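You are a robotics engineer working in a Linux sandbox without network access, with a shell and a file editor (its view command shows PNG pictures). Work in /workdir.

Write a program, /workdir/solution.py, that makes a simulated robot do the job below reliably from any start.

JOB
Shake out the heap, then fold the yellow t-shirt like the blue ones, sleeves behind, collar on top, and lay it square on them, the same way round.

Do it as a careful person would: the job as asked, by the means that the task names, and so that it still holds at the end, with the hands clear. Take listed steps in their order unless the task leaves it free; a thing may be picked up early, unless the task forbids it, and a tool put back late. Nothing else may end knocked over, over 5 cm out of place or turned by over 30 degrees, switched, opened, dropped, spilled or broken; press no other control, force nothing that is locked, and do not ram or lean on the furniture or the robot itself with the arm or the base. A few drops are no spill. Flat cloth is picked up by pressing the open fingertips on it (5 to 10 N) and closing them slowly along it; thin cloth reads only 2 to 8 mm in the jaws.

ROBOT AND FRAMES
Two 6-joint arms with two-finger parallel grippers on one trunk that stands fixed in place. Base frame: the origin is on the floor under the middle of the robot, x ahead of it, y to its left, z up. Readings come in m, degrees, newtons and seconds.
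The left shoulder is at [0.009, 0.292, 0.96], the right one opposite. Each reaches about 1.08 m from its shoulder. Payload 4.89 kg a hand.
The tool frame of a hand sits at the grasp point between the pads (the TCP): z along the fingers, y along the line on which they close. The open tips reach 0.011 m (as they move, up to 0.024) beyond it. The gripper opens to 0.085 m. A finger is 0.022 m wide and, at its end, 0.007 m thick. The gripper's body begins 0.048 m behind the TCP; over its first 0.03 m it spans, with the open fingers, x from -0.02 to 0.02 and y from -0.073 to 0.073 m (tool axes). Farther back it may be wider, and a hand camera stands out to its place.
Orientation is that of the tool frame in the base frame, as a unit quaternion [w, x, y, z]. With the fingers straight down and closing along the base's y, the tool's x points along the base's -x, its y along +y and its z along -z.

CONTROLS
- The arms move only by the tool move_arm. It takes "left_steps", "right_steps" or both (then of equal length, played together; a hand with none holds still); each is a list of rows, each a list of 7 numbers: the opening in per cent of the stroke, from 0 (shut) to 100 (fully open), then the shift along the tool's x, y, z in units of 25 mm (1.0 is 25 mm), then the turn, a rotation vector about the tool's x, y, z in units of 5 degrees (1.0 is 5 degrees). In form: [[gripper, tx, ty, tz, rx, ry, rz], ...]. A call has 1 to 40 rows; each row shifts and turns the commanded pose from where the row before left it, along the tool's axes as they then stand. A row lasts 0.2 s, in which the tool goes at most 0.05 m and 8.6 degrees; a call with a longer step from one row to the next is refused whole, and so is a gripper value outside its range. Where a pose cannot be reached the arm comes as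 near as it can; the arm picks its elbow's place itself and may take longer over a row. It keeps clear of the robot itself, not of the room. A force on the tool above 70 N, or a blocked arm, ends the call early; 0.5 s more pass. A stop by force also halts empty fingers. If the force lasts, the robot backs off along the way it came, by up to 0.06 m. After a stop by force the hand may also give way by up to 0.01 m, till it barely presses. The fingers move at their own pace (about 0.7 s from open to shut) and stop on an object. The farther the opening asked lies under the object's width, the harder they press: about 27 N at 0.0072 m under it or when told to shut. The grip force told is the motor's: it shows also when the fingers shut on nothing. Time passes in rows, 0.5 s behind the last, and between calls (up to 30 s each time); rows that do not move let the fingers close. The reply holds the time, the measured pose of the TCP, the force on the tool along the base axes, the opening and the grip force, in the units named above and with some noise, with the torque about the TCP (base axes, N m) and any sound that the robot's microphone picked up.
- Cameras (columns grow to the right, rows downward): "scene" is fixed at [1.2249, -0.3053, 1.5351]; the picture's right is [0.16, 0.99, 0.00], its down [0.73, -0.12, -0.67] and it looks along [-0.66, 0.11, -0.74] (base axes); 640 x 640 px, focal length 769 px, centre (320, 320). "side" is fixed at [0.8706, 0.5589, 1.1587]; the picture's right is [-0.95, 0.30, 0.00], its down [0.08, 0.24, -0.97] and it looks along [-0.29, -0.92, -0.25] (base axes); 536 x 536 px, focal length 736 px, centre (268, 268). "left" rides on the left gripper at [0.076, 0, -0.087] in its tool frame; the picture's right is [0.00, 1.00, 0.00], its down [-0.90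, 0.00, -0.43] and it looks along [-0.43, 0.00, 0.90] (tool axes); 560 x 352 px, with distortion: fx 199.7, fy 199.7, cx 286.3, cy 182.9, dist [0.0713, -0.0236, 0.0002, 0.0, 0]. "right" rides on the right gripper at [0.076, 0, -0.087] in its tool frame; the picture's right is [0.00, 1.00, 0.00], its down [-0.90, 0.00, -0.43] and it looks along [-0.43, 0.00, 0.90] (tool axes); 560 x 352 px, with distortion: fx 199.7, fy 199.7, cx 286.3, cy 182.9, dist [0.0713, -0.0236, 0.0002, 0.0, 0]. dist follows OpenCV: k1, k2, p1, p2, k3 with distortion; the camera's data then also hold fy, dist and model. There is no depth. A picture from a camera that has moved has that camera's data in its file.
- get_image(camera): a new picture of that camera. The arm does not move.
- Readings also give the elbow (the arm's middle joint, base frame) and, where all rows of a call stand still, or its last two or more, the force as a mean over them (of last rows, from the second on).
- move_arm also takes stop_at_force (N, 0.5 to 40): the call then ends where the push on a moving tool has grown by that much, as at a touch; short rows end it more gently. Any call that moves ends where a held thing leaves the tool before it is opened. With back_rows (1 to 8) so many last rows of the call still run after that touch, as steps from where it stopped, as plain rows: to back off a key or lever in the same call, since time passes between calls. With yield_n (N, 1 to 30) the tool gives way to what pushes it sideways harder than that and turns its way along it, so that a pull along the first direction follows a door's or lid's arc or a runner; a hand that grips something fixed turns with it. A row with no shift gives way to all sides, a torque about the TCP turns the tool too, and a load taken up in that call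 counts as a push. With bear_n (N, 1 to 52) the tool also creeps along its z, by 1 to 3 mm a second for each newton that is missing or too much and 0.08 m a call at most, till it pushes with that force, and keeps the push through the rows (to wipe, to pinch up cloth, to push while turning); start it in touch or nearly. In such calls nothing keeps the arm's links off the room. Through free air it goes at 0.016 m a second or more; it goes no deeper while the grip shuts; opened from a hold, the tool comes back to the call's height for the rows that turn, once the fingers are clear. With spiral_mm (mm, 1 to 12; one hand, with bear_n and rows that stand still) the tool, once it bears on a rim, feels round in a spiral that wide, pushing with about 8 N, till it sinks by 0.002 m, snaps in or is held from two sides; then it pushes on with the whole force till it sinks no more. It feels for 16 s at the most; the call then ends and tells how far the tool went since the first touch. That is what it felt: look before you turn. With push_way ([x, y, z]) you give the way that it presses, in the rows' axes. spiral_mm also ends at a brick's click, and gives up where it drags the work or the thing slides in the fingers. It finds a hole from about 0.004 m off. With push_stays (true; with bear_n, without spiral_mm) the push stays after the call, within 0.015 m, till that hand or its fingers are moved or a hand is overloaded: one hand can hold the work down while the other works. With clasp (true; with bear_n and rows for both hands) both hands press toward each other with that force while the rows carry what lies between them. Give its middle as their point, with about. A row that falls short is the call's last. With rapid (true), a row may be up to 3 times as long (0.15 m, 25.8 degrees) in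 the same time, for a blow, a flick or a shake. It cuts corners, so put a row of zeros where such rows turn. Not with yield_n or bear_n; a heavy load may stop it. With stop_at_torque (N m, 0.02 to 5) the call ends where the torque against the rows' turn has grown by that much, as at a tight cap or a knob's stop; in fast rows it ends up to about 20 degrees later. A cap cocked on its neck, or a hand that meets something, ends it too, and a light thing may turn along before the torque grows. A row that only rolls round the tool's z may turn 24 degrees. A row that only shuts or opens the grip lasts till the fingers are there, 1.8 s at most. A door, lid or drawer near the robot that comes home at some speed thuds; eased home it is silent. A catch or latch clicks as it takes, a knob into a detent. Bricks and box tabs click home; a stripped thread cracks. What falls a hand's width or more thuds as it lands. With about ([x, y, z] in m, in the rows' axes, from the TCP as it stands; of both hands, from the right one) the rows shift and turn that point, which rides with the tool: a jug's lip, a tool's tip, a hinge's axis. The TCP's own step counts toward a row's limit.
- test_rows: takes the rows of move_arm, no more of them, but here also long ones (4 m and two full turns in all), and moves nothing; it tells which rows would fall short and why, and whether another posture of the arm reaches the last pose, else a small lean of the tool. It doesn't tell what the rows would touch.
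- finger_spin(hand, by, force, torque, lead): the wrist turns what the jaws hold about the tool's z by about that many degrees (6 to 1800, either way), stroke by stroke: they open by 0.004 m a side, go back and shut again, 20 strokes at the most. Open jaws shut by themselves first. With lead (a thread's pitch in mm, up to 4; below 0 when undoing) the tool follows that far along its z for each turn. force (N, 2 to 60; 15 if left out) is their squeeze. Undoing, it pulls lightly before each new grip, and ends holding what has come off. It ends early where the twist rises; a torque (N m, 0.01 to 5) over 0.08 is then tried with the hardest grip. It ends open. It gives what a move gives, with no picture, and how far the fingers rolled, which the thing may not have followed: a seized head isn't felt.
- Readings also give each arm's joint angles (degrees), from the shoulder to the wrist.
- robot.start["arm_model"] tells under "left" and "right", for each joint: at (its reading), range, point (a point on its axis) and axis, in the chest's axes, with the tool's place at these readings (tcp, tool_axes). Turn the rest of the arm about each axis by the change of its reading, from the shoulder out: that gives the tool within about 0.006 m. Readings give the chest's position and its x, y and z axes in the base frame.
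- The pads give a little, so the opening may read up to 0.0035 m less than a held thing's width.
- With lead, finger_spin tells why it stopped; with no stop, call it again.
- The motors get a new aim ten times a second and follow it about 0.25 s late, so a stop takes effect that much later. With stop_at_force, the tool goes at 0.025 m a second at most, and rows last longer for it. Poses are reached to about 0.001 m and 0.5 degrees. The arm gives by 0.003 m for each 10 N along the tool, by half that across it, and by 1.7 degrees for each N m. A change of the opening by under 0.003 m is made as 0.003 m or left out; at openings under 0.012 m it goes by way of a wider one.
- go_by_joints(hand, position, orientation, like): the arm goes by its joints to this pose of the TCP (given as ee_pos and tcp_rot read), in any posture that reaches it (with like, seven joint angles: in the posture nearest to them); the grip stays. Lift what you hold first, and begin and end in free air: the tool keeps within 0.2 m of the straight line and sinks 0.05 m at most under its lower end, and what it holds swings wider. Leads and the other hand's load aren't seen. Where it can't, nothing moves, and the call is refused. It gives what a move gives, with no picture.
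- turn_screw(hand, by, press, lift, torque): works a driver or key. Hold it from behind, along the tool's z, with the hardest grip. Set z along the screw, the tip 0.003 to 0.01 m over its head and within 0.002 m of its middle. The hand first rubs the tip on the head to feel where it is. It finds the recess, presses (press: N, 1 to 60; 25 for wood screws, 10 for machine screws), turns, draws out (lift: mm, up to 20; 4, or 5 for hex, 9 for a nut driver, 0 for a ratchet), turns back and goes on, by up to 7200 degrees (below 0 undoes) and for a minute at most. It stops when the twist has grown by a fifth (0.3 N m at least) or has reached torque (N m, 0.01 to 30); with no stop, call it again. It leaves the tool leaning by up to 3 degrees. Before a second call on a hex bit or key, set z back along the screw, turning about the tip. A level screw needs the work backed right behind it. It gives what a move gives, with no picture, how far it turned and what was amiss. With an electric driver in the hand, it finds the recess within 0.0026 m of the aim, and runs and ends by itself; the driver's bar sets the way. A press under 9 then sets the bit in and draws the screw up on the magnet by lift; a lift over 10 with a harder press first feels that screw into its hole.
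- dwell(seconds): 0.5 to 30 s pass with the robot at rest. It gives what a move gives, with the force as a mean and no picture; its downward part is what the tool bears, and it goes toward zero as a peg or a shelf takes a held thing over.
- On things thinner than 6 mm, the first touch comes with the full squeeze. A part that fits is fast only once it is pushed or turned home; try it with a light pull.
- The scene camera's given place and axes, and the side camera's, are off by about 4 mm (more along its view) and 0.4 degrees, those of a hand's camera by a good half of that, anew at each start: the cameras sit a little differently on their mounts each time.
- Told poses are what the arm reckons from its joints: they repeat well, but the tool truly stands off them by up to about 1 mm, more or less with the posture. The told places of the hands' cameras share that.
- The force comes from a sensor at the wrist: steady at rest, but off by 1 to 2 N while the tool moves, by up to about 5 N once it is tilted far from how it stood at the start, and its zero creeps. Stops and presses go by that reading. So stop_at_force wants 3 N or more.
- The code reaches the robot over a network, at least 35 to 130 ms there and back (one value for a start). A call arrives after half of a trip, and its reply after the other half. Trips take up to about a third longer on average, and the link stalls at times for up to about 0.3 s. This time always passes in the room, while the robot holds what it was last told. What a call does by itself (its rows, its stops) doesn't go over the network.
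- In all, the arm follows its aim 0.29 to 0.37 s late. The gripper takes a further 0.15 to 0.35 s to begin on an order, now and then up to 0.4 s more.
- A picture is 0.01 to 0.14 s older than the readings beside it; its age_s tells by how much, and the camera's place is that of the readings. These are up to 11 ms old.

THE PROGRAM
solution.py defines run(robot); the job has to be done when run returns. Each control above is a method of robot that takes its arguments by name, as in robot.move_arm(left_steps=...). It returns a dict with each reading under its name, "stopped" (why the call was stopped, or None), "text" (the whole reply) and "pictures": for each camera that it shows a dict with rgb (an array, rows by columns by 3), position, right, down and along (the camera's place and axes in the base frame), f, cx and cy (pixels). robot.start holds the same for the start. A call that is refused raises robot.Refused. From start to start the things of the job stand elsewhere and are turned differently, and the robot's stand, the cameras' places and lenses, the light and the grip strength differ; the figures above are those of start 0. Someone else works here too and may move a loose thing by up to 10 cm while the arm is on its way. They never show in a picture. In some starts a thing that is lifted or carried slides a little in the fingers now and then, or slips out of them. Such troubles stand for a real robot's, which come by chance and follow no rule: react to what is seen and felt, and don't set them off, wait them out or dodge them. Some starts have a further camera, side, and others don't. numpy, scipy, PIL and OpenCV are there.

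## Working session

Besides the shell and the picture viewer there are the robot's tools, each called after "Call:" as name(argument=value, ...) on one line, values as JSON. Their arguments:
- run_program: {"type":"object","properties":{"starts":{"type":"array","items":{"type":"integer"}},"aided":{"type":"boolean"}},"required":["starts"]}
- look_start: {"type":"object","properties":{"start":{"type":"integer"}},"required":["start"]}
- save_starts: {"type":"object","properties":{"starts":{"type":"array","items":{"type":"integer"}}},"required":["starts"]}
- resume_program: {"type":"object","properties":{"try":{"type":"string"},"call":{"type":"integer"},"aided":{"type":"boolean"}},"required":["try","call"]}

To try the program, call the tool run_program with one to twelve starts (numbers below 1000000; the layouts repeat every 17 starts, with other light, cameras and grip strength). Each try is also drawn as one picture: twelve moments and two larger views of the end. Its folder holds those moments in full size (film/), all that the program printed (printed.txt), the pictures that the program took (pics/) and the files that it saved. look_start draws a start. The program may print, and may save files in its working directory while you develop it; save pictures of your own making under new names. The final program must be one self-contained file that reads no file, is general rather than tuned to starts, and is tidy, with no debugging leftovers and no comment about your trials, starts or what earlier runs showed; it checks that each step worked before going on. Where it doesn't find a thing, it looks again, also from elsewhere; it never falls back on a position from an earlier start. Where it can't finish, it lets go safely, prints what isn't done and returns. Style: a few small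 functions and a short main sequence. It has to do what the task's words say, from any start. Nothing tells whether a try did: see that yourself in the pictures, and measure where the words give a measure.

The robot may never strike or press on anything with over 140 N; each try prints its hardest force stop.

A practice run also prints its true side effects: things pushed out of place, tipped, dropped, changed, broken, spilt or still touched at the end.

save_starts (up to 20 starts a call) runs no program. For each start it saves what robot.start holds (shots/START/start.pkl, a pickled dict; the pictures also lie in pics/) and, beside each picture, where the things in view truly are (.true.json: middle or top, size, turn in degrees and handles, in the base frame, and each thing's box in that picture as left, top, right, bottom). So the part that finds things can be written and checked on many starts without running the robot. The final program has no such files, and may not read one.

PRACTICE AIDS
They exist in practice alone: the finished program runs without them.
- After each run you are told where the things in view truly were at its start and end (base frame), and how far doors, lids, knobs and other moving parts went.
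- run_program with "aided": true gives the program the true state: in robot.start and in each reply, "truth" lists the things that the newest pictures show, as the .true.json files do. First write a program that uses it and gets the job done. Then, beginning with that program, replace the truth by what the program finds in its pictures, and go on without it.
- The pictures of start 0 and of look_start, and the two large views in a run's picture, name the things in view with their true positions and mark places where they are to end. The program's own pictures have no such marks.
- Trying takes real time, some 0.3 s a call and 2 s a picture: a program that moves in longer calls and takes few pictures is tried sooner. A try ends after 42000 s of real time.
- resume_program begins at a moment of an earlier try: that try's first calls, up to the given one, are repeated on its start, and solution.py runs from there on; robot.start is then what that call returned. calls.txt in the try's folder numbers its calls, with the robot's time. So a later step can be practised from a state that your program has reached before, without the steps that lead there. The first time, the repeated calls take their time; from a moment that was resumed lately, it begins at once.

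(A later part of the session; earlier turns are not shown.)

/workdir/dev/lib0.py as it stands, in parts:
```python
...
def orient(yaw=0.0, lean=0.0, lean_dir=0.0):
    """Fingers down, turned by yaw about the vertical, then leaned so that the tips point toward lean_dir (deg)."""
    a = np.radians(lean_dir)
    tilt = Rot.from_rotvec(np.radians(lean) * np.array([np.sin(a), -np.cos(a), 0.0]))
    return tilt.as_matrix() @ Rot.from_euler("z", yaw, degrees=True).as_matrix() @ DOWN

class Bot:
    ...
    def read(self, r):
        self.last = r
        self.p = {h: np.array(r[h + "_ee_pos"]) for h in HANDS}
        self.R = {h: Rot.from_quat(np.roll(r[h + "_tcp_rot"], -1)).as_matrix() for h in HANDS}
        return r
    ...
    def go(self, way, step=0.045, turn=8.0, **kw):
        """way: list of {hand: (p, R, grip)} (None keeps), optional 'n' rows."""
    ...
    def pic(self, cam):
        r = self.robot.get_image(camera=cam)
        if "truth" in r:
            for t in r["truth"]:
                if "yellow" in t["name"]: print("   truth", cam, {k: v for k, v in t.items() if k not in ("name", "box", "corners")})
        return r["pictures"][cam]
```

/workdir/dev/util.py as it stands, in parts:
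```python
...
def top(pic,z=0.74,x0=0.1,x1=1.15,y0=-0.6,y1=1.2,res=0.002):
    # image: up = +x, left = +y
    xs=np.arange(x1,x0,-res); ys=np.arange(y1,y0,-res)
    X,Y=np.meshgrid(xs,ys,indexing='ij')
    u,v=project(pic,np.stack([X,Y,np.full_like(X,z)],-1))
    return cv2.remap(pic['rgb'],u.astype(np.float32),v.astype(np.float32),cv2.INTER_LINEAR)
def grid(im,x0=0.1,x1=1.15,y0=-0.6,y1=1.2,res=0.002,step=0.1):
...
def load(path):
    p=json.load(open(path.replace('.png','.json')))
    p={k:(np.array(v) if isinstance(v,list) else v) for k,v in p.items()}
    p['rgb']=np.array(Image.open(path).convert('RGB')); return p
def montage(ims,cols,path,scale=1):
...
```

View /workdir/runs/002_start0/film.png

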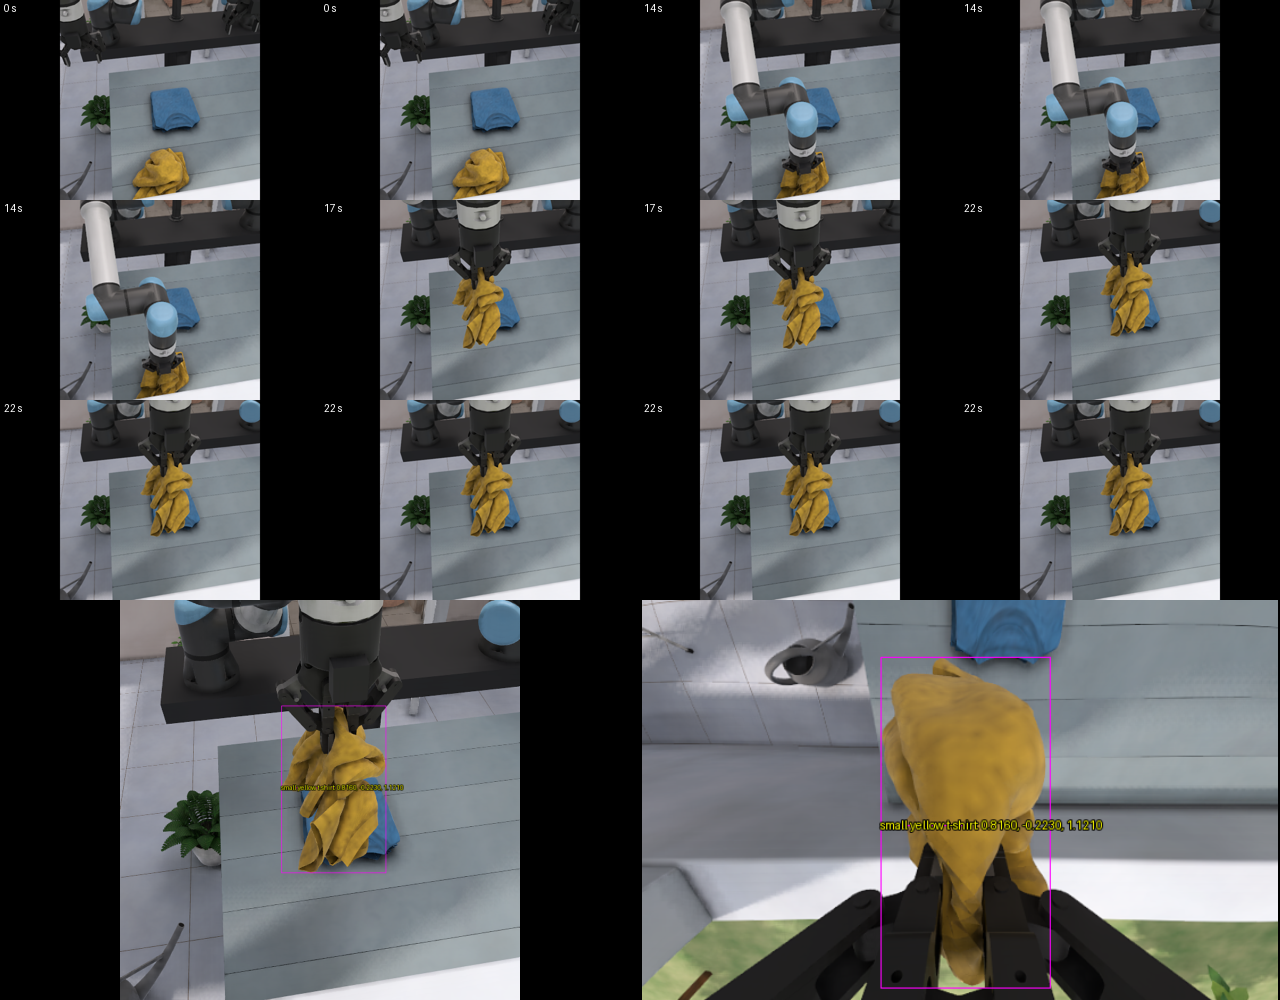

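```bash
cd /workdir/dev; cat >> lib0.py <<'E'

BASE = {"left": np.array([0.06, 0.42, 0.96]), "right": np.array([0.06, -0.42, 0.96])}
TABLE = 0.74

def stretch_of(h, p, R):
    """Distance from the shoulder to the wrist; the arm reaches 0.817."""
    w = np.asarray(p) - 0.242 * R[:, 2] - BASE[h]
    r = np.hypot(w[0], w[1])
    a = np.arctan2(w[1], w[0]) + (1 if h == "left" else -1) * np.arcsin(min(1, 0.134 / r))
    n = np.array([-np.sin(a), np.cos(a), 0.0])
    a5 = np.cross(R[:, 2], n); a5 /= np.linalg.norm(a5)
    w1 = w - 0.1 * a5
    return np.linalg.norm(w1 - (w1 @ n) * n)

def reach(h, p, yaw=0.0, lean=0.0, limit=0.79):
    """Tool turned by yaw and leaned outward as little as needed."""
    d = np.asarray(p) - BASE[h]
    out = np.degrees(np.arctan2(d[1], d[0]))
    for l in np.arange(lean, 80, 2.0):
        R = orient(yaw, l, out)
        if stretch_of(h, p, R) < limit: break
    return R

def stance(h, p, yaw):
    """Leaned about the closing axis only."""
    for l in sorted(np.arange(-40, 41, 2.0), key=abs):
        R = orient(yaw, l, yaw)
        if stretch_of(h, np.asarray(p) - 0.06 * R[:, 2], R) < 0.80 and stretch_of(h, p, R) < 0.80: return R
    print("no stance", h, p, yaw)
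    return R

def ext(w):
    return 0.011 + np.sqrt(0.0567 ** 2 - (w / 2 - 0.0055) ** 2) - 0.043

def tcp_for(tip, R, w):
    """TCP such that the lowest fingertip corner is at tip."""
    side = R[:, 0] * (-np.sign(R[2, 0]) if abs(R[2, 0]) > 0.03 else 0) * 0.009
    return np.asarray(tip, float) - R[:, 2] * ext(w) - side

def look_pose(cam_xyz, yaw=0.0, pitch=8.0):
    R = orient(yaw, pitch, yaw + 180)
    return np.asarray(cam_xyz) - R @ np.array([0.076, 0, -0.087]), R
E
cat > exp2.py <<'E'
def pinch(b, spots, w=0.04, z=TABLE):
    """spots: {hand: (xy, R)}"""
    g = w / 0.085 * 100
    b.go([{h: (tcp_for([*xy, z + 0.14], R, w), R, g) for h, (xy, R) in spots.items()},
          {h: (tcp_for([*xy, z + 0.03], R, w), R, g) for h, (xy, R) in spots.items()},
          dict({h: (tcp_for([*xy, z + 0.001], R, w), R, g) for h, (xy, R) in spots.items()}, n=2)])
    b.go([dict({h: (tcp_for([*xy, z + 0.001], R, 0.0) + [0, 0, 0.0005], R, 0) for h, (xy, R) in spots.items()}, n=4, ramp=True),
          dict({h: (tcp_for([*xy, z + 0.002], R, 0.0) + [0, 0, 0.0005], R, 0) for h, (xy, R) in spots.items()}, n=2)])

def run(robot):
    b = Bot(robot)
    th = [t for t in robot.start["truth"] if "yellow" in t["name"]][0]
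    c = np.array(th["centre"]); oc = np.array(th["own_corners"])
    pile = np.array([t for t in robot.start["truth"] if "blue" in t["name"]][0]["centre"])
    variant = {0.868: "A", 0.677: "B", 0.693: "C"}[th["centre"][0]]
    print(variant)
    yc = pile[1] + 0.45
    b.go({"right": look_pose([c[0] - 0.08, c[1], 1.05], 0, 0)})
    b.pic("right")
    if variant in "AC":
        Rr = stance("right", oc[2], 0); Rl = stance("left", oc[3], -30)
        pinch(b, {"right": (oc[2, :2], Rr), "left": (oc[3, :2], Rl)})
        b.pic("scene")
        x = 0.55 if variant == "A" else 0.45
        pl, pr = np.array([x, yc + 0.20, 1.27]), np.array([x, yc - 0.20, 1.27])
        ul, ur = b.p["left"] + [-0.03, 0.05, 0.3], b.p["right"] + [-0.05, -0.02, 0.3]
        b.go([{"left": (ul, reach("left", ul, -15)), "right": (ur, reach("right", ur, 0))},
              {"left": (pl, orient(0, 25, 0)), "right": (pr, orient(0, 25, 0))}])
        b.pic("scene"); b.pic("left")
        b.go({"left": (pl + [0, 0.12, 0],), "right": (pr - [0, 0.12, 0],), "step": 0.02}, stop_at_force=3)
        b.pic("scene"); b.pic("left"); b.pic("right")
        pl, pr = b.p["left"] - [0, 0.015, 0], b.p["right"] + [0, 0.015, 0]
        w = []
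        for dz in (-0.12, 0, -0.12, 0, -0.12, 0):
            w += [{"left": (pl + [0, 0, dz],), "right": (pr + [0, 0, dz],), "step": 0.149}] * 2
        b.go(w, rapid=True)
        b.pic("scene"); b.pic("left")
        xn = 0.29 if variant == "A" else 0.18
        def at(x, z, lean): return {"left": ([x, pl[1], z], orient(0, lean, 0)), "right": ([x, pr[1], z], orient(0, lean, 0))}
        b.go([at(xn + 0.55, 1.15, 40), at(xn + 0.5, 1.08, 40), at(xn + 0.12, 0.79, 10)])
        b.go([{"left": (None, None, 60), "right": (None, None, 60)}, {"left": look_pose([xn + 0.25, yc, 1.3]), "right": ([0.45, -0.35, 1.05], orient())}])
        b.pic("left"); b.pic("scene")
    else:
        Rr = stance("right", oc[2], 0)
        pinch(b, {"right": (oc[2, :2], Rr)})
        pr = np.array([0.55, yc - 0.2, 1.45]); ur = b.p["right"] + [-0.05, -0.02, 0.4]
        b.go([{"right": (ur, reach("right", ur, 0)), "left": ([0.55, 0.85, 1.15], orient(-45, 40, -90))}, {"right": (pr, reach("right", pr, 0, limit=0.76)), "left": ([0.55, 0.85, 1.15], orient(-90, 70, -90))}])
        b.pic("scene"); b.pic("left")
        w = []
        for dz in (-0.13, 0, -0.13, 0, -0.13, 0):
            w += [{"right": (pr + [0, 0, dz],), "step": 0.149}] * 2
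        b.go(w, rapid=True)
        b.pic("scene"); b.pic("left")
        b.go([{"right": ([0.62, yc, 1.28], reach("right", [0.62, yc, 1.28], 0, limit=0.8)), "left": ([0.5, 0.9, 1.2], orient())}, {"right": ([0.28, yc - 0.2, 0.8], orient())}])
        b.go([{"right": (None, None, 60)}, {"left": look_pose([0.43, yc, 1.3]), "right": ([0.45, -0.35, 1.05], orient())}])
        b.pic("left"); b.pic("scene")
E
cat lib0.py exp2.py > ../solution.py
cat > mock.py <<'E'
import pickle, json, numpy as np, sys
from scipy.spatial.transform import Rotation as Rot
class Refused(Exception): pass
class Mock:
    """kinematic dry run: checks step sizes and reach"""
    Refused=Refused
    def __init__(s, n, mod):
        s.start=pickle.load(open(f'/workdir/shots/{n}/start.pkl','rb')); s.mod=mod
        seen={}
        for c in ['scene','left','right','side']:
            for th in json.load(open(f'/workdir/shots/{n}/pics/000_{c}.true.json'))['things']: seen[(th['name'],tuple(th['centre']))]=th
        s.start['truth']=list(seen.values()); s.r=dict(s.start)
    def move_arm(s, left_steps=None, right_steps=None, rapid=False, **kw):
        r=dict(s.r)
        for h,rows in (('left',left_steps),('right',right_steps)):
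            if not rows: continue
            assert len(rows)<=40
            p=np.array(r[h+'_ee_pos']); R=Rot.from_quat(np.roll(r[h+'_tcp_rot'],-1)).as_matrix()
            for i,row in enumerate(rows):
                k=3 if rapid else 1
                assert np.linalg.norm(row[1:4])<=2*k and np.linalg.norm(row[4:])*5<=8.6*k and 0<=row[0]<=100,row
                p=p+R@np.array(row[1:4])*0.025; R=R@Rot.from_rotvec(np.array(row[4:])*5,degrees=True).as_matrix()
                st=s.mod['stretch_of'](h,p,R)
                if st>0.812: print('   !!! SHORT',h,i,np.round(p,3),round(st,3))
            r[h+'_ee_pos']=p.tolist(); r[h+'_tcp_rot']=np.roll(Rot.from_matrix(R).as_quat(),1).tolist(); n=len(rows)
        r['clock']+=0.2*n+0.6; s.r=r; return r
    def get_image(s,camera): return s.r
if __name__=='__main__':
    mod={}; exec(open('/workdir/solution.py').read(),mod)
    for n in sys.argv[1:]:
        print('START',n); mod['run'](Mock(int(n),mod))
E
python3 mock.py 0 2 7 | grep -v truth | cut -c1-170
```

```text
START 0
A
[     0s    2.2] go l:[0.554 0.078 1.097] w0.0853 F[0.0, 0.0, 0.0] r:[ 0.864 -0.247  0.963] w0.0853 F[0.0, 0.0, 0.0]  ['scene', 'right', 'left', 'side']
   !!! SHORT left 9 [ 0.807 -0.18   0.904] 0.816
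[     0s    5.8] go l:[ 0.807 -0.18   0.765] w0.0853 F[0.0, 0.0, 0.0] r:[ 0.93  -0.338  0.764] w0.0853 F[0.0, 0.0, 0.0]  ['scene', 'right', 'left', 'side']
[     0s    7.6] go l:[ 0.806 -0.18   0.768] w0.0853 F[0.0, 0.0, 0.0] r:[ 0.93  -0.338  0.767] w0.0853 F[0.0, 0.0, 0.0]  ['scene', 'right', 'left', 'side']
[     0s   12.8] go l:[0.55  0.499 1.27 ] w0.0853 F[0.0, 0.0, 0.0] r:[0.55  0.099 1.27 ] w0.0853 F[0.0, 0.0, 0.0]  ['scene', 'right', 'left', 'side']
[     0s   14.8] go l:[0.55  0.619 1.27 ] w0.0853 F[0.0, 0.0, 0.0] r:[ 0.55  -0.021  1.27 ] w0.0853 F[0.0, 0.0, 0.0]  ['scene', 'right', 'left', 'side']
[     0s   17.8] go l:[0.55  0.604 1.27 ] w0.0853 F[0.0, 0.0, 0.0] r:[ 0.55  -0.006  1.27 ] w0.0853 F[0.0, 0.0, 0.0]  ['scene', 'right', 'left', 'side']
[     0s   22.4] go l:[0.41  0.604 0.79 ] w0.0853 F[0.0, 0.0, 0.0] r:[ 0.41  -0.006  0.79 ] w0.0853 F[0.0, 0.0, 0.0]  ['scene', 'right', 'left', 'side']
[     0s   25.8] go l:[0.603 0.299 1.203] w0.0853 F[0.0, 0.0, 0.0] r:[ 0.45 -0.35  1.05] w0.0853 F[0.0, 0.0, 0.0]  ['scene', 'right', 'left', 'side']
START 2
B
[     0s    2.0] go l:[0.65  0.297 1.031] w0.0852 F[0.0, 0.0, 0.0] r:[ 0.673 -0.077  0.963] w0.0852 F[0.0, 0.0, 0.0]  ['scene', 'right', 'left', 'side']
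[     0s    4.2] go l:[0.65  0.297 1.031] w0.0852 F[0.0, 0.0, 0.0] r:[ 0.738 -0.168  0.764] w0.0852 F[0.0, 0.0, 0.0]  ['scene', 'right', 'left', 'side']
[     0s    6.0] go l:[0.65  0.297 1.031] w0.0852 F[0.0, 0.0, 0.0] r:[ 0.738 -0.168  0.767] w0.0852 F[0.0, 0.0, 0.0]  ['scene', 'right', 'left', 'side']
   !!! SHORT left 17 [0.55 0.85 1.15] 0.815
   !!! SHORT left 18 [0.55 0.85 1.15] 0.819
   !!! SHORT left 19 [0.55 0.85 1.15] 0.824
   !!! SHORT left 20 [0.55 0.85 1.15] 0.828
   !!! SHORT left 21 [0.55 0.85 1.15] 0.833
   !!! SHORT left 22 [0.55 0.85 1.15] 0.838
   !!! SHORT left 23 [0.55 0.85 1.15] 0.843
   !!! SHORT left 24 [0.55 0.85 1.15] 0.848
   !!! SHORT left 25 [0.55 0.85 1.15] 0.853
[     0s   11.8] go l:[0.55 0.85 1.15] w0.0852 F[0.0, 0.0, 0.0] r:[0.55  0.304 1.45 ] w0.0852 F[0.0, 0.0, 0.0]  ['scene', 'right', 'left', 'side']
[     0s   14.8] go l:[0.55 0.85 1.15] w0.0852 F[0.0, 0.0, 0.0] r:[0.55  0.304 1.45 ] w0.0852 F[0.0, 0.0, 0.0]  ['scene', 'right', 'left', 'side']
   !!! SHORT left 0 [0.546 0.854 1.154] 0.84
   !!! SHORT left 1 [0.543 0.857 1.157] 0.827
   !!! SHORT left 2 [0.539 0.861 1.161] 0.813
   !!! SHORT right 9 [0.6   0.447 1.329] 0.819
   !!! SHORT right 10 [0.605 0.461 1.316] 0.828
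   !!! SHORT right 11 [0.61  0.475 1.304] 0.837
   !!! SHORT right 12 [0.615 0.49  1.292] 0.847
   !!! SHORT right 13 [0.62  0.504 1.28 ] 0.857
   !!! SHORT right 14 [0.596 0.49  1.246] 0.827
[     0s   21.0] go l:[0.5 0.9 1.2] w0.0852 F[0.0, 0.0, 0.0] r:[0.28  0.304 0.8  ] w0.0852 F[0.0, 0.0, 0.0]  ['scene', 'right', 'left', 'side']
[     0s   25.2] go l:[0.493 0.504 1.203] w0.0852 F[0.0, 0.0, 0.0] r:[ 0.45 -0.35  1.05] w0.0852 F[0.0, 0.0, 0.0]  ['scene', 'right', 'left', 'side']
START 7
C
[     0s    2.0] go l:[0.552 0.096 1.11 ] w0.0852 F[0.0, 0.0, 0.0] r:[ 0.689 -0.268  0.963] w0.0852 F[0.0, 0.0, 0.0]  ['scene', 'right', 'left', 'side']
[     0s    5.4] go l:[ 0.643 -0.187  0.764] w0.0852 F[0.0, 0.0, 0.0] r:[ 0.735 -0.37   0.764] w0.0852 F[0.0, 0.0, 0.0]  ['scene', 'right', 'left', 'side']
[     0s    7.2] go l:[ 0.643 -0.187  0.767] w0.0852 F[0.0, 0.0, 0.0] r:[ 0.735 -0.37   0.767] w0.0852 F[0.0, 0.0, 0.0]  ['scene', 'right', 'left', 'side']
[     0s   12.2] go l:[0.45  0.469 1.27 ] w0.0852 F[0.0, 0.0, 0.0] r:[0.45  0.069 1.27 ] w0.0852 F[0.0, 0.0, 0.0]  ['scene', 'right', 'left', 'side']
[     0s   14.0] go l:[0.45  0.589 1.27 ] w0.0852 F[0.0, 0.0, 0.0] r:[ 0.45  -0.051  1.27 ] w0.0852 F[0.0, 0.0, 0.0]  ['scene', 'right', 'left', 'side']
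[     0s   17.0] go l:[0.45  0.574 1.27 ] w0.0852 F[0.0, 0.0, 0.0] r:[ 0.45  -0.036  1.27 ] w0.0852 F[0.0, 0.0, 0.0]  ['scene', 'right', 'left', 'side']
[     0s   21.6] go l:[0.3   0.574 0.79 ] w0.0852 F[0.0, 0.0, 0.0] r:[ 0.3   -0.036  0.79 ] w0.0852 F[0.0, 0.0, 0.0]  ['scene', 'right', 'left', 'side']
[     0s   25.0] go l:[0.493 0.269 1.203] w0.0852 F[0.0, 0.0, 0.0] r:[ 0.45 -0.35  1.05] w0.0852 F[0.0, 0.0, 0.0]  ['scene', 'right', 'left', 'side']
```

```bash
cd /workdir/dev; python3 - <<'E'
s=open('exp2.py').read()
s=s.replace("z + 0.14]","z + 0.12]")
s=s.replace('"left": ([0.55, 0.85, 1.15], orient(-45, 40, -90))','"left": ([0.45, 0.75, 1.15], orient(-45, 40, -90))').replace('"left": ([0.55, 0.85, 1.15], orient(-90, 70, -90))','"left": ([0.45, 0.75, 1.15], orient(-90, 65, -90))')
s=s.replace('''([0.62, yc, 1.28], reach("right", [0.62, yc, 1.28], 0, limit=0.8))''','''([0.6, yc - 0.15, 1.28], reach("right", [0.6, yc - 0.15, 1.28], 0, limit=0.78))''').replace('"left": ([0.5, 0.9, 1.2], orient())','"left": ([0.45, 0.8, 1.15], orient())')
open('exp2.py','w').write(s)
s=open('lib0.py').read()
s=s.replace("np.asarray(p) - 0.06 * R[:, 2], R) < 0.80","np.asarray(p) + [0, 0, 0.145], R) < 0.805")
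open('lib0.py','w').write(s)
E
cat lib0.py exp2.py > ../solution.py; python3 mock.py 0 2 7 | grep "SHORT\|stance\|START"
```

```text
START 0
START 2
START 7
```

Call:
run_program(starts=[0,2,7], aided=true)

```text
start 0: the program ran to its end; ended at 29 s after 19 calls; force stops 0; side effects: none; picture: runs/003_start0/film.png
truly, at the start (base frame, m): small yellow t-shirt middle [0.868, -0.247, 0.772], its own corners (two of the hem, then the upper outer ends) [[0.79, -0.262, 0.741], [0.86, -0.244, 0.741], [0.93, -0.338, 0.741], [0.803, -0.178, 0.741]], the middle of its top edge [0.954, -0.258, 0.745], 21% lying open; folded blue t-shirt middle [0.585, -0.151, 0.771], turned -91.0 degrees; folded blue t-shirt middle [0.584, -0.16, 0.75], turned -93.0 degrees
truly, at the end (base frame, m): small yellow t-shirt middle [0.483, 0.325, 0.748], its own corners (two of the hem, then the upper outer ends) [[0.666, 0.481, 0.75], [0.666, 0.165, 0.742], [0.422, 0.107, 0.757], [0.402, 0.511, 0.755]], the middle of its top edge [0.498, 0.315, 0.746], 64% lying open; folded blue t-shirt middle [0.585, -0.151, 0.771], turned -91.0 degrees; folded blue t-shirt middle [0.584, -0.16, 0.75], turned -93.0 degrees
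, [0.557, 0.499, 1.249]], 'lies_open': 0.17, 'neck': [0.578, 0.328, 1.163]}
   truth left {'centre': [0.565, 0.333, 1.169], 'top_z': 1.273, 'own_corners': [[0.541, 0.479, 0.981], [0.54, 0.188, 0.976], [0.567, 0.1, 1.248], [0.558, 0.499, 1.249]], 'lies_open': 0.16, 'neck': [0.576, 0.329, 1.163]}
[   619s   15.8] go l:[0.554 0.506 1.269] w0.0043 F[-0.3, -5.2, 1.0] r:[0.554 0.091 1.269] w0.0041 F[0.4, 2.7, 0.3] stopped in row 2 (right hand): the force on the tool changed by as much as was asked; the commanded pose now lies on the row's line, as far along as the tool got []
   truth scene {'centre': [0.565, 0.333, 1.172], 'top_z': 1.272, 'own_corners': [[0.555, 0.478, 0.982], [0.546, 0.187, 0.983], [0.566, 0.091, 1.248], [0.557, 0.507, 1.248]], 'lies_open': 0.14, 'neck': [0.576, 0.325, 1.169]}
   truth left {'centre': [0.566, 0.333, 1.172], 'top_z': 1.272, 'own_corners': [[0.555, 0.479, 0.983], [0.547, 0.187, 0.983], [0.566, 0.091, 1.248], [0.557, 0.507, 1.248]], 'lies_open': 0.14, 'neck': [0.577, 0.324, 1.169]}
   truth right {'centre': [0.566, 0.333, 1.172], 'top_z': 1.272, 'own_corners': [[0.556, 0.478, 0.983], [0.547, 0.186, 0.983], [0.566, 0.091, 1.248], [0.557, 0.506, 1.248]], 'lies_open': 0.14, 'neck': [0.579, 0.324, 1.169]}
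[   735s   19.2] go l:[0.554 0.491 1.27 ] w0.0043 F[0.0, -2.3, 1.3] r:[0.553 0.105 1.27 ] w0.0032 F[0.8, 0.0, -0.4]  []
   truth scene {'centre': [0.567, 0.331, 1.163], 'top_z': 1.273, 'own_corners': [[0.535, 0.481, 0.981], [0.551, 0.184, 0.97], [0.566, 0.106, 1.249], [0.558, 0.492, 1.249]], 'lies_open': 0.15, 'neck': [0.577, 0.328, 1.153]}
   truth left {'centre': [0.567, 0.331, 1.163], 'top_z': 1.273, 'own_corners': [[0.538, 0.482, 0.981], [0.551, 0.184, 0.97], [0.566, 0.106, 1.249], [0.558, 0.492, 1.249]], 'lies_open': 0.15, 'neck': [0.577, 0.327, 1.153]}
[   909s   24.3] go l:[0.41  0.491 0.79 ] w0.0043 F[0.2, -1.8, 0.6] r:[0.411 0.104 0.789] w0.0032 F[0.6, 0.2, 0.3]  []
[   969s   28.5] go l:[0.604 0.3   1.202] w0.0513 F[0.0, 0.5, -0.7] r:[ 0.451 -0.351  1.049] w0.0513 F[0.0, 0.0, -0.4]  []
   truth left {'centre': [0.483, 0.325, 0.748], 'top_z': 0.791, 'own_corners': [[0.666, 0.481, 0.75], [0.666, 0.165, 0.742], [0.422, 0.107, 0.757], [0.402, 0.511, 0.755]], 'lies_open': 0.64, 'neck': [0.498, 0.315, 0.746]}
   truth scene {'centre': [0.483, 0.325, 0.748], 'top_z': 0.791, 'own_corners': [[0.666, 0.481, 0.75], [0.666, 0.165, 0.742], [0.422, 0.107, 0.757], [0.402, 0.511, 0.755]], 'lies_open': 0.64, 'neck': [0.498, 0.315, 0.746]}

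start 2: the program ran to its end; ended at 29 s after 14 calls; force stops 0; side effects: none; picture: runs/003_start2/film.png
truly, at the start (base frame, m): small yellow t-shirt middle [0.677, -0.077, 0.772], its own corners (two of the hem, then the upper outer ends) [[0.599, -0.091, 0.741], [0.67, -0.074, 0.741], [0.738, -0.168, 0.741], [0.613, -0.007, 0.741]], the middle of its top edge [0.763, -0.088, 0.745], 20% lying open; folded blue t-shirt middle [0.432, 0.054, 0.771], turned -69.0 degrees; folded blue t-shirt middle [0.435, 0.048, 0.75], turned -72.0 degrees
truly, at the end (base frame, m): small yellow t-shirt middle [0.456, 0.336, 0.756], its own corners (two of the hem, then the upper outer ends) [[0.643, 0.439, 0.742], [0.47, 0.424, 0.75], [0.355, 0.326, 0.783], [0.6, 0.366, 0.741]], the middle of its top edge [0.361, 0.403, 0.743], 35% lying open
B
[     8s    3.0] go l:[0.65  0.297 1.031] w0.0852 F[-0.2, -0.2, 0.2] r:[ 0.673 -0.078  0.963] w0.0852 F[0.4, 0.1, -0.1]  []
   truth right {'centre': [0.677, -0.077, 0.772], 'top_z': 0.851, 'own_corners': [[0.599, -0.091, 0.741], [0.67, -0.074, 0.741], [0.738, -0.168, 0.741], [0.613, -0.007, 0.741]], 'lies_open': 0.2, 'neck': [0.763, -0.088, 0.745]}
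[    50s    5.5] go l:[0.65  0.297 1.031] w0.0852 F[-0.3, -0.5, 0.4] r:[ 0.739 -0.168  0.766] w0.0400 F[-1.1, -0.7, 4.5]  []
[   232s    8.1] go l:[0.65  0.297 1.032] w0.0852 F[-0.7, -0.3, 0.5] r:[ 0.738 -0.168  0.768] w0.0040 F[-0.7, 0.7, 4.7]  []
[   403s   14.0] go l:[0.45 0.75 1.15] w0.0852 F[-2.2, 0.9, 0.6] r:[0.552 0.303 1.449] w0.0036 F[-1.4, 1.5, -2.3]  []
   truth scene {'centre': [0.568, 0.333, 1.189], 'top_z': 1.453, 'own_corners': [[0.597, 0.391, 0.979], [0.571, 0.386, 1.131], [0.565, 0.321, 1.444], [0.538, 0.32, 0.989]], 'lies_open': 0.11, 'neck': [0.525, 0.416, 1.219]}
   truth left {'centre': [0.57, 0.319, 1.189], 'top_z': 1.453, 'own_corners': [[0.597, 0.367, 0.975], [0.57, 0.369, 1.128], [0.565, 0.321, 1.444], [0.546, 0.291, 0.99]], 'lies_open': 0.11, 'neck': [0.524, 0.405, 1.214]}
[   513s   18.3] go l:[0.45 0.75 1.15] w0.0852 F[-1.6, 0.4, 0.6] r:[0.551 0.305 1.449] w0.0036 F[-1.6, 1.4, -2.4]  []
   truth scene {'centre': [0.57, 0.332, 1.188], 'top_z': 1.453, 'own_corners': [[0.609, 0.372, 0.973], [0.581, 0.384, 1.13], [0.564, 0.324, 1.444], [0.554, 0.311, 0.988]], 'lies_open': 0.1, 'neck': [0.516, 0.406, 1.215]}
   truth left {'centre': [0.57, 0.331, 1.188], 'top_z': 1.453, 'own_corners': [[0.608, 0.371, 0.972], [0.58, 0.383, 1.129], [0.564, 0.324, 1.444], [0.554, 0.308, 0.988]], 'lies_open': 0.1, 'neck': [0.514, 0.403, 1.214]}
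[   669s   24.4] go l:[0.45 0.8  1.15] w0.0852 F[-0.4, 0.1, 0.6] r:[0.368 0.318 0.932] w0.0036 F[0.0, 0.5, -0.9]  []
[   715s   29.2] go l:[0.493 0.504 1.204] w0.0852 F[-0.2, 0.7, -0.3] r:[ 0.449 -0.35   1.049] w0.0516 F[-0.2, 0.3, 0.3]  []
   truth left {'centre': [0.456, 0.336, 0.756], 'top_z': 0.799, 'own_corners': [[0.643, 0.439, 0.742], [0.47, 0.424, 0.75], [0.355, 0.326, 0.783], [0.6, 0.366, 0.741]], 'lies_open': 0.35, 'neck': [0.361, 0.403, 0.743]}
   truth scene {'centre': [0.456, 0.336, 0.756], 'top_z': 0.799, 'own_corners': [[0.643, 0.439, 0.742], [0.47, 0.424, 0.75], [0.355, 0.326, 0.783], [0.6, 0.366, 0.741]], 'lies_open': 0.35, 'neck': [0.361, 0.403, 0.743]}

start 7: the program ran to its end; ended at 29 s after 19 calls; force stops 0; side effects: none; picture: runs/003_start7/film.png
truly, at the start (base frame, m): small yellow t-shirt middle [0.693, -0.268, 0.772], its own corners (two of the hem, then the upper outer ends) [[0.613, -0.267, 0.741], [0.686, -0.264, 0.741], [0.735, -0.37, 0.741], [0.643, -0.187, 0.741]], the middle of its top edge [0.775, -0.297, 0.745], 20% lying open; folded blue t-shirt middle [0.383, -0.181, 0.771], turned -112.0 degrees; folded blue t-shirt middle [0.377, -0.184, 0.75], turned -114.0 degrees
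truly, at the end (base frame, m): small yellow t-shirt middle [0.437, 0.29, 0.751], its own corners (two of the hem, then the upper outer ends) [[0.6, 0.45, 0.749], [0.602, 0.137, 0.742], [0.406, 0.067, 0.741], [0.424, 0.473, 0.76]], the middle of its top edge [0.436, 0.286, 0.746], 58% lying open; folded blue t-shirt middle [0.383, -0.181, 0.771], turned -112.0 degrees; folded blue t-shirt middle [0.377, -0.184, 0.75], turned -114.0 degrees
 [0.462, 0.464, 1.254]], 'lies_open': 0.16, 'neck': [0.475, 0.295, 1.156]}
   truth left {'centre': [0.464, 0.297, 1.167], 'top_z': 1.275, 'own_corners': [[0.448, 0.449, 0.983], [0.436, 0.158, 0.969], [0.463, 0.073, 1.236], [0.462, 0.464, 1.254]], 'lies_open': 0.15, 'neck': [0.474, 0.295, 1.156]}
[   517s   15.9] go l:[0.45  0.472 1.273] w0.0045 F[0.9, -3.1, -0.5] r:[0.45  0.06  1.267] w0.0033 F[-0.8, 2.9, -0.1] stopped in row 2 (right hand): the force on the tool changed by as much as was asked; the commanded pose now lies on the row's line, as far along as the tool got []
   truth scene {'centre': [0.466, 0.297, 1.173], 'top_z': 1.273, 'own_corners': [[0.454, 0.444, 0.986], [0.447, 0.153, 0.98], [0.467, 0.059, 1.238], [0.462, 0.473, 1.254]], 'lies_open': 0.14, 'neck': [0.475, 0.291, 1.164]}
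   truth left {'centre': [0.466, 0.297, 1.173], 'top_z': 1.273, 'own_corners': [[0.453, 0.443, 0.987], [0.447, 0.154, 0.98], [0.467, 0.059, 1.238], [0.462, 0.473, 1.254]], 'lies_open': 0.14, 'neck': [0.475, 0.291, 1.164]}
   truth right {'centre': [0.466, 0.297, 1.173], 'top_z': 1.273, 'own_corners': [[0.454, 0.444, 0.986], [0.447, 0.154, 0.98], [0.467, 0.059, 1.238], [0.462, 0.473, 1.254]], 'lies_open': 0.14, 'neck': [0.475, 0.291, 1.164]}
[   670s   20.2] go l:[0.45  0.458 1.273] w0.0045 F[1.1, -0.4, -0.6] r:[0.45  0.076 1.265] w0.0033 F[-0.7, 1.2, -0.5]  []
   truth scene {'centre': [0.467, 0.298, 1.161], 'top_z': 1.275, 'own_corners': [[0.441, 0.451, 0.983], [0.447, 0.157, 0.962], [0.465, 0.071, 1.236], [0.462, 0.458, 1.254]], 'lies_open': 0.14, 'neck': [0.479, 0.296, 1.145]}
   truth left {'centre': [0.467, 0.298, 1.161], 'top_z': 1.275, 'own_corners': [[0.441, 0.451, 0.983], [0.447, 0.157, 0.962], [0.465, 0.071, 1.236], [0.462, 0.458, 1.254]], 'lies_open': 0.14, 'neck': [0.479, 0.296, 1.145]}
[   810s   24.7] go l:[0.374 0.457 0.847] w0.0045 F[0.6, -0.5, 0.1] r:[0.368 0.074 0.843] w0.0033 F[-0.5, 0.5, -0.1]  []
[   863s   28.4] go l:[0.494 0.268 1.202] w0.0507 F[0.0, 0.2, -0.6] r:[ 0.449 -0.351  1.049] w0.0513 F[-0.3, 0.1, -0.6]  []
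   truth left {'centre': [0.437, 0.29, 0.751], 'top_z': 0.788, 'own_corners': [[0.6, 0.45, 0.749], [0.602, 0.137, 0.742], [0.406, 0.067, 0.741], [0.424, 0.473, 0.76]], 'lies_open': 0.58, 'neck': [0.436, 0.286, 0.746]}
   truth scene {'centre': [0.437, 0.29, 0.751], 'top_z': 0.788, 'own_corners': [[0.6, 0.45, 0.749], [0.602, 0.137, 0.742], [0.406, 0.067, 0.741], [0.424, 0.473, 0.76]], 'lies_open': 0.58, 'neck': [0.436, 0.286, 0.746]}
```

```bash
cd /workdir; for d in runs/*; do echo $d; stat -c '%y' $d/printed.txt; done; for d in $(ls -d runs/* | tail -3); do echo $d; cut -c1-230 $d/printed.txt | awk '!/truth/ || !s++ {print} !/truth/{s=0}'; done
```

```text
runs/002_start0
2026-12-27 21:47:11.765045874 +0000
runs/003_start0
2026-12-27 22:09:59.276984461 +0000
runs/003_start2
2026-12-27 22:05:44.212995916 +0000
runs/003_start7
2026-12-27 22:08:12.500989256 +0000
runs/003_start0
A
[     6s    2.4] go l:[0.554 0.078 1.097] w0.0853 F[0.3, 0.1, 0.0] r:[ 0.864 -0.246  0.963] w0.0853 F[0.2, -0.4, 0.1]  []
   truth right {'centre': [0.868, -0.247, 0.772], 'top_z': 0.851, 'own_corners': [[0.79, -0.262, 0.741], [0.86, -0.244, 0.741], [0.93, -0.338, 0.741], [0.803, -0.178, 0.741]], 'lies_open': 0.21, 'neck': [0.954, -0.258, 0.745]}
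[    87s    6.0] go l:[ 0.805 -0.181  0.768] w0.0409 F[0.1, 0.0, 5.4] r:[ 0.931 -0.338  0.766] w0.0403 F[-0.7, -0.5, 5.5]  []
[   278s    8.7] go l:[ 0.806 -0.18   0.77 ] w0.0049 F[-1.1, -1.7, 7.0] r:[ 0.93  -0.337  0.767] w0.0035 F[0.4, 0.8, 7.0]  []
   truth scene {'centre': [0.869, -0.248, 0.769], 'top_z': 0.845, 'own_corners': [[0.789, -0.261, 0.741], [0.863, -0.248, 0.741], [0.934, -0.337, 0.744], [0.806, -0.178, 0.748]], 'lies_open': 0.2, 'neck': [0.955, -0.259, 0.745]}
[   532s   14.1] go l:[0.554 0.498 1.269] w0.0043 F[0.0, -3.6, 1.5] r:[0.554 0.1   1.269] w0.0035 F[1.0, 1.0, 0.1]  []
   truth scene {'centre': [0.564, 0.333, 1.169], 'top_z': 1.273, 'own_corners': [[0.541, 0.479, 0.981], [0.531, 0.19, 0.977], [0.567, 0.1, 1.248], [0.557, 0.499, 1.249]], 'lies_open': 0.17, 'neck': [0.578, 0.328, 1.163]}
[   619s   15.8] go l:[0.554 0.506 1.269] w0.0043 F[-0.3, -5.2, 1.0] r:[0.554 0.091 1.269] w0.0041 F[0.4, 2.7, 0.3] stopped in row 2 (right hand): the force on the tool changed by as much as was asked; the commanded pose now lies 
   truth scene {'centre': [0.565, 0.333, 1.172], 'top_z': 1.272, 'own_corners': [[0.555, 0.478, 0.982], [0.546, 0.187, 0.983], [0.566, 0.091, 1.248], [0.557, 0.507, 1.248]], 'lies_open': 0.14, 'neck': [0.576, 0.325, 1.169]}
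[   735s   19.2] go l:[0.554 0.491 1.27 ] w0.0043 F[0.0, -2.3, 1.3] r:[0.553 0.105 1.27 ] w0.0032 F[0.8, 0.0, -0.4]  []
   truth scene {'centre': [0.567, 0.331, 1.163], 'top_z': 1.273, 'own_corners': [[0.535, 0.481, 0.981], [0.551, 0.184, 0.97], [0.566, 0.106, 1.249], [0.558, 0.492, 1.249]], 'lies_open': 0.15, 'neck': [0.577, 0.328, 1.153]}
[   909s   24.3] go l:[0.41  0.491 0.79 ] w0.0043 F[0.2, -1.8, 0.6] r:[0.411 0.104 0.789] w0.0032 F[0.6, 0.2, 0.3]  []
[   969s   28.5] go l:[0.604 0.3   1.202] w0.0513 F[0.0, 0.5, -0.7] r:[ 0.451 -0.351  1.049] w0.0513 F[0.0, 0.0, -0.4]  []
   truth left {'centre': [0.483, 0.325, 0.748], 'top_z': 0.791, 'own_corners': [[0.666, 0.481, 0.75], [0.666, 0.165, 0.742], [0.422, 0.107, 0.757], [0.402, 0.511, 0.755]], 'lies_open': 0.64, 'neck': [0.498, 0.315, 0.746]}
runs/003_start2
B
[     8s    3.0] go l:[0.65  0.297 1.031] w0.0852 F[-0.2, -0.2, 0.2] r:[ 0.673 -0.078  0.963] w0.0852 F[0.4, 0.1, -0.1]  []
   truth right {'centre': [0.677, -0.077, 0.772], 'top_z': 0.851, 'own_corners': [[0.599, -0.091, 0.741], [0.67, -0.074, 0.741], [0.738, -0.168, 0.741], [0.613, -0.007, 0.741]], 'lies_open': 0.2, 'neck': [0.763, -0.088, 0.745]}
[    50s    5.5] go l:[0.65  0.297 1.031] w0.0852 F[-0.3, -0.5, 0.4] r:[ 0.739 -0.168  0.766] w0.0400 F[-1.1, -0.7, 4.5]  []
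[   232s    8.1] go l:[0.65  0.297 1.032] w0.0852 F[-0.7, -0.3, 0.5] r:[ 0.738 -0.168  0.768] w0.0040 F[-0.7, 0.7, 4.7]  []
[   403s   14.0] go l:[0.45 0.75 1.15] w0.0852 F[-2.2, 0.9, 0.6] r:[0.552 0.303 1.449] w0.0036 F[-1.4, 1.5, -2.3]  []
   truth scene {'centre': [0.568, 0.333, 1.189], 'top_z': 1.453, 'own_corners': [[0.597, 0.391, 0.979], [0.571, 0.386, 1.131], [0.565, 0.321, 1.444], [0.538, 0.32, 0.989]], 'lies_open': 0.11, 'neck': [0.525, 0.416, 1.219]}
[   513s   18.3] go l:[0.45 0.75 1.15] w0.0852 F[-1.6, 0.4, 0.6] r:[0.551 0.305 1.449] w0.0036 F[-1.6, 1.4, -2.4]  []
   truth scene {'centre': [0.57, 0.332, 1.188], 'top_z': 1.453, 'own_corners': [[0.609, 0.372, 0.973], [0.581, 0.384, 1.13], [0.564, 0.324, 1.444], [0.554, 0.311, 0.988]], 'lies_open': 0.1, 'neck': [0.516, 0.406, 1.215]}
[   669s   24.4] go l:[0.45 0.8  1.15] w0.0852 F[-0.4, 0.1, 0.6] r:[0.368 0.318 0.932] w0.0036 F[0.0, 0.5, -0.9]  []
[   715s   29.2] go l:[0.493 0.504 1.204] w0.0852 F[-0.2, 0.7, -0.3] r:[ 0.449 -0.35   1.049] w0.0516 F[-0.2, 0.3, 0.3]  []
   truth left {'centre': [0.456, 0.336, 0.756], 'top_z': 0.799, 'own_corners': [[0.643, 0.439, 0.742], [0.47, 0.424, 0.75], [0.355, 0.326, 0.783], [0.6, 0.366, 0.741]], 'lies_open': 0.35, 'neck': [0.361, 0.403, 0.743]}
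runs/003_start7
C
[     8s    3.1] go l:[0.552 0.096 1.11 ] w0.0852 F[0.3, -0.3, -0.5] r:[ 0.689 -0.267  0.963] w0.0852 F[-0.9, 0.0, -0.3]  []
   truth right {'centre': [0.693, -0.268, 0.772], 'top_z': 0.851, 'own_corners': [[0.613, -0.267, 0.741], [0.686, -0.264, 0.741], [0.735, -0.37, 0.741], [0.643, -0.187, 0.741]], 'lies_open': 0.2, 'neck': [0.775, -0.297, 0.745]}
[    65s    6.5] go l:[ 0.644 -0.188  0.767] w0.0408 F[-0.9, 0.4, 5.6] r:[ 0.735 -0.371  0.766] w0.0408 F[-0.5, -0.1, 4.4]  []
[   241s    9.2] go l:[ 0.643 -0.187  0.769] w0.0048 F[0.0, -0.4, 9.2] r:[ 0.735 -0.369  0.768] w0.0033 F[0.1, 1.0, 6.3]  []
   truth scene {'centre': [0.694, -0.271, 0.77], 'top_z': 0.848, 'own_corners': [[0.613, -0.265, 0.741], [0.687, -0.267, 0.741], [0.74, -0.371, 0.741], [0.646, -0.189, 0.746]], 'lies_open': 0.21, 'neck': [0.776, -0.298, 0.745]}
[   467s   14.4] go l:[0.449 0.463 1.274] w0.0045 F[1.0, -1.1, -0.3] r:[0.449 0.07  1.266] w0.0033 F[-0.5, 1.9, -0.4]  []
   truth scene {'centre': [0.463, 0.297, 1.167], 'top_z': 1.275, 'own_corners': [[0.447, 0.448, 0.983], [0.429, 0.158, 0.97], [0.463, 0.073, 1.236], [0.462, 0.464, 1.254]], 'lies_open': 0.16, 'neck': [0.475, 0.295, 1.156]}
[   517s   15.9] go l:[0.45  0.472 1.273] w0.0045 F[0.9, -3.1, -0.5] r:[0.45  0.06  1.267] w0.0033 F[-0.8, 2.9, -0.1] stopped in row 2 (right hand): the force on the tool changed by as much as was asked; the commanded pose now lie
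   truth scene {'centre': [0.466, 0.297, 1.173], 'top_z': 1.273, 'own_corners': [[0.454, 0.444, 0.986], [0.447, 0.153, 0.98], [0.467, 0.059, 1.238], [0.462, 0.473, 1.254]], 'lies_open': 0.14, 'neck': [0.475, 0.291, 1.164]}
[   670s   20.2] go l:[0.45  0.458 1.273] w0.0045 F[1.1, -0.4, -0.6] r:[0.45  0.076 1.265] w0.0033 F[-0.7, 1.2, -0.5]  []
   truth scene {'centre': [0.467, 0.298, 1.161], 'top_z': 1.275, 'own_corners': [[0.441, 0.451, 0.983], [0.447, 0.157, 0.962], [0.465, 0.071, 1.236], [0.462, 0.458, 1.254]], 'lies_open': 0.14, 'neck': [0.479, 0.296, 1.145]}
[   810s   24.7] go l:[0.374 0.457 0.847] w0.0045 F[0.6, -0.5, 0.1] r:[0.368 0.074 0.843] w0.0033 F[-0.5, 0.5, -0.1]  []
[   863s   28.4] go l:[0.494 0.268 1.202] w0.0507 F[0.0, 0.2, -0.6] r:[ 0.449 -0.351  1.049] w0.0513 F[-0.3, 0.1, -0.6]  []
   truth left {'centre': [0.437, 0.29, 0.751], 'top_z': 0.788, 'own_corners': [[0.6, 0.45, 0.749], [0.602, 0.137, 0.742], [0.406, 0.067, 0.741], [0.424, 0.473, 0.76]], 'lies_open': 0.58, 'neck': [0.436, 0.286, 0.746]}
```

```bash
cd /workdir/dev; ls ../runs/003_start0/pics | grep png | tr '\n' ' '; python3 - <<'E'
from util import *
import glob
ims=[]
for s in [0,7,2]:
    f=sorted(glob.glob(f'/workdir/runs/003_start{s}/pics/*_left.png'))[-1]
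    k=dict(x0=0.15,x1=0.85,y0=-0.05,y1=0.65,res=0.0012)
    ims.append(grid(top(load(f),**k),**k))
for s in [0,7,2]:
    f=sorted(glob.glob(f'/workdir/runs/003_start{s}/pics/*_right.png'))[1]
    im=load(f)['rgb']; ims.append(im)
montage(ims,3,'/tmp/a.png')
E
```

```text
000_left.png 000_right.png 000_scene.png 000_side.png 002_right.png 006_scene.png 009_scene.png 010_left.png 012_scene.png 013_left.png 014_right.png 016_scene.png 017_left.png 021_left.png 022_scene.png 
```

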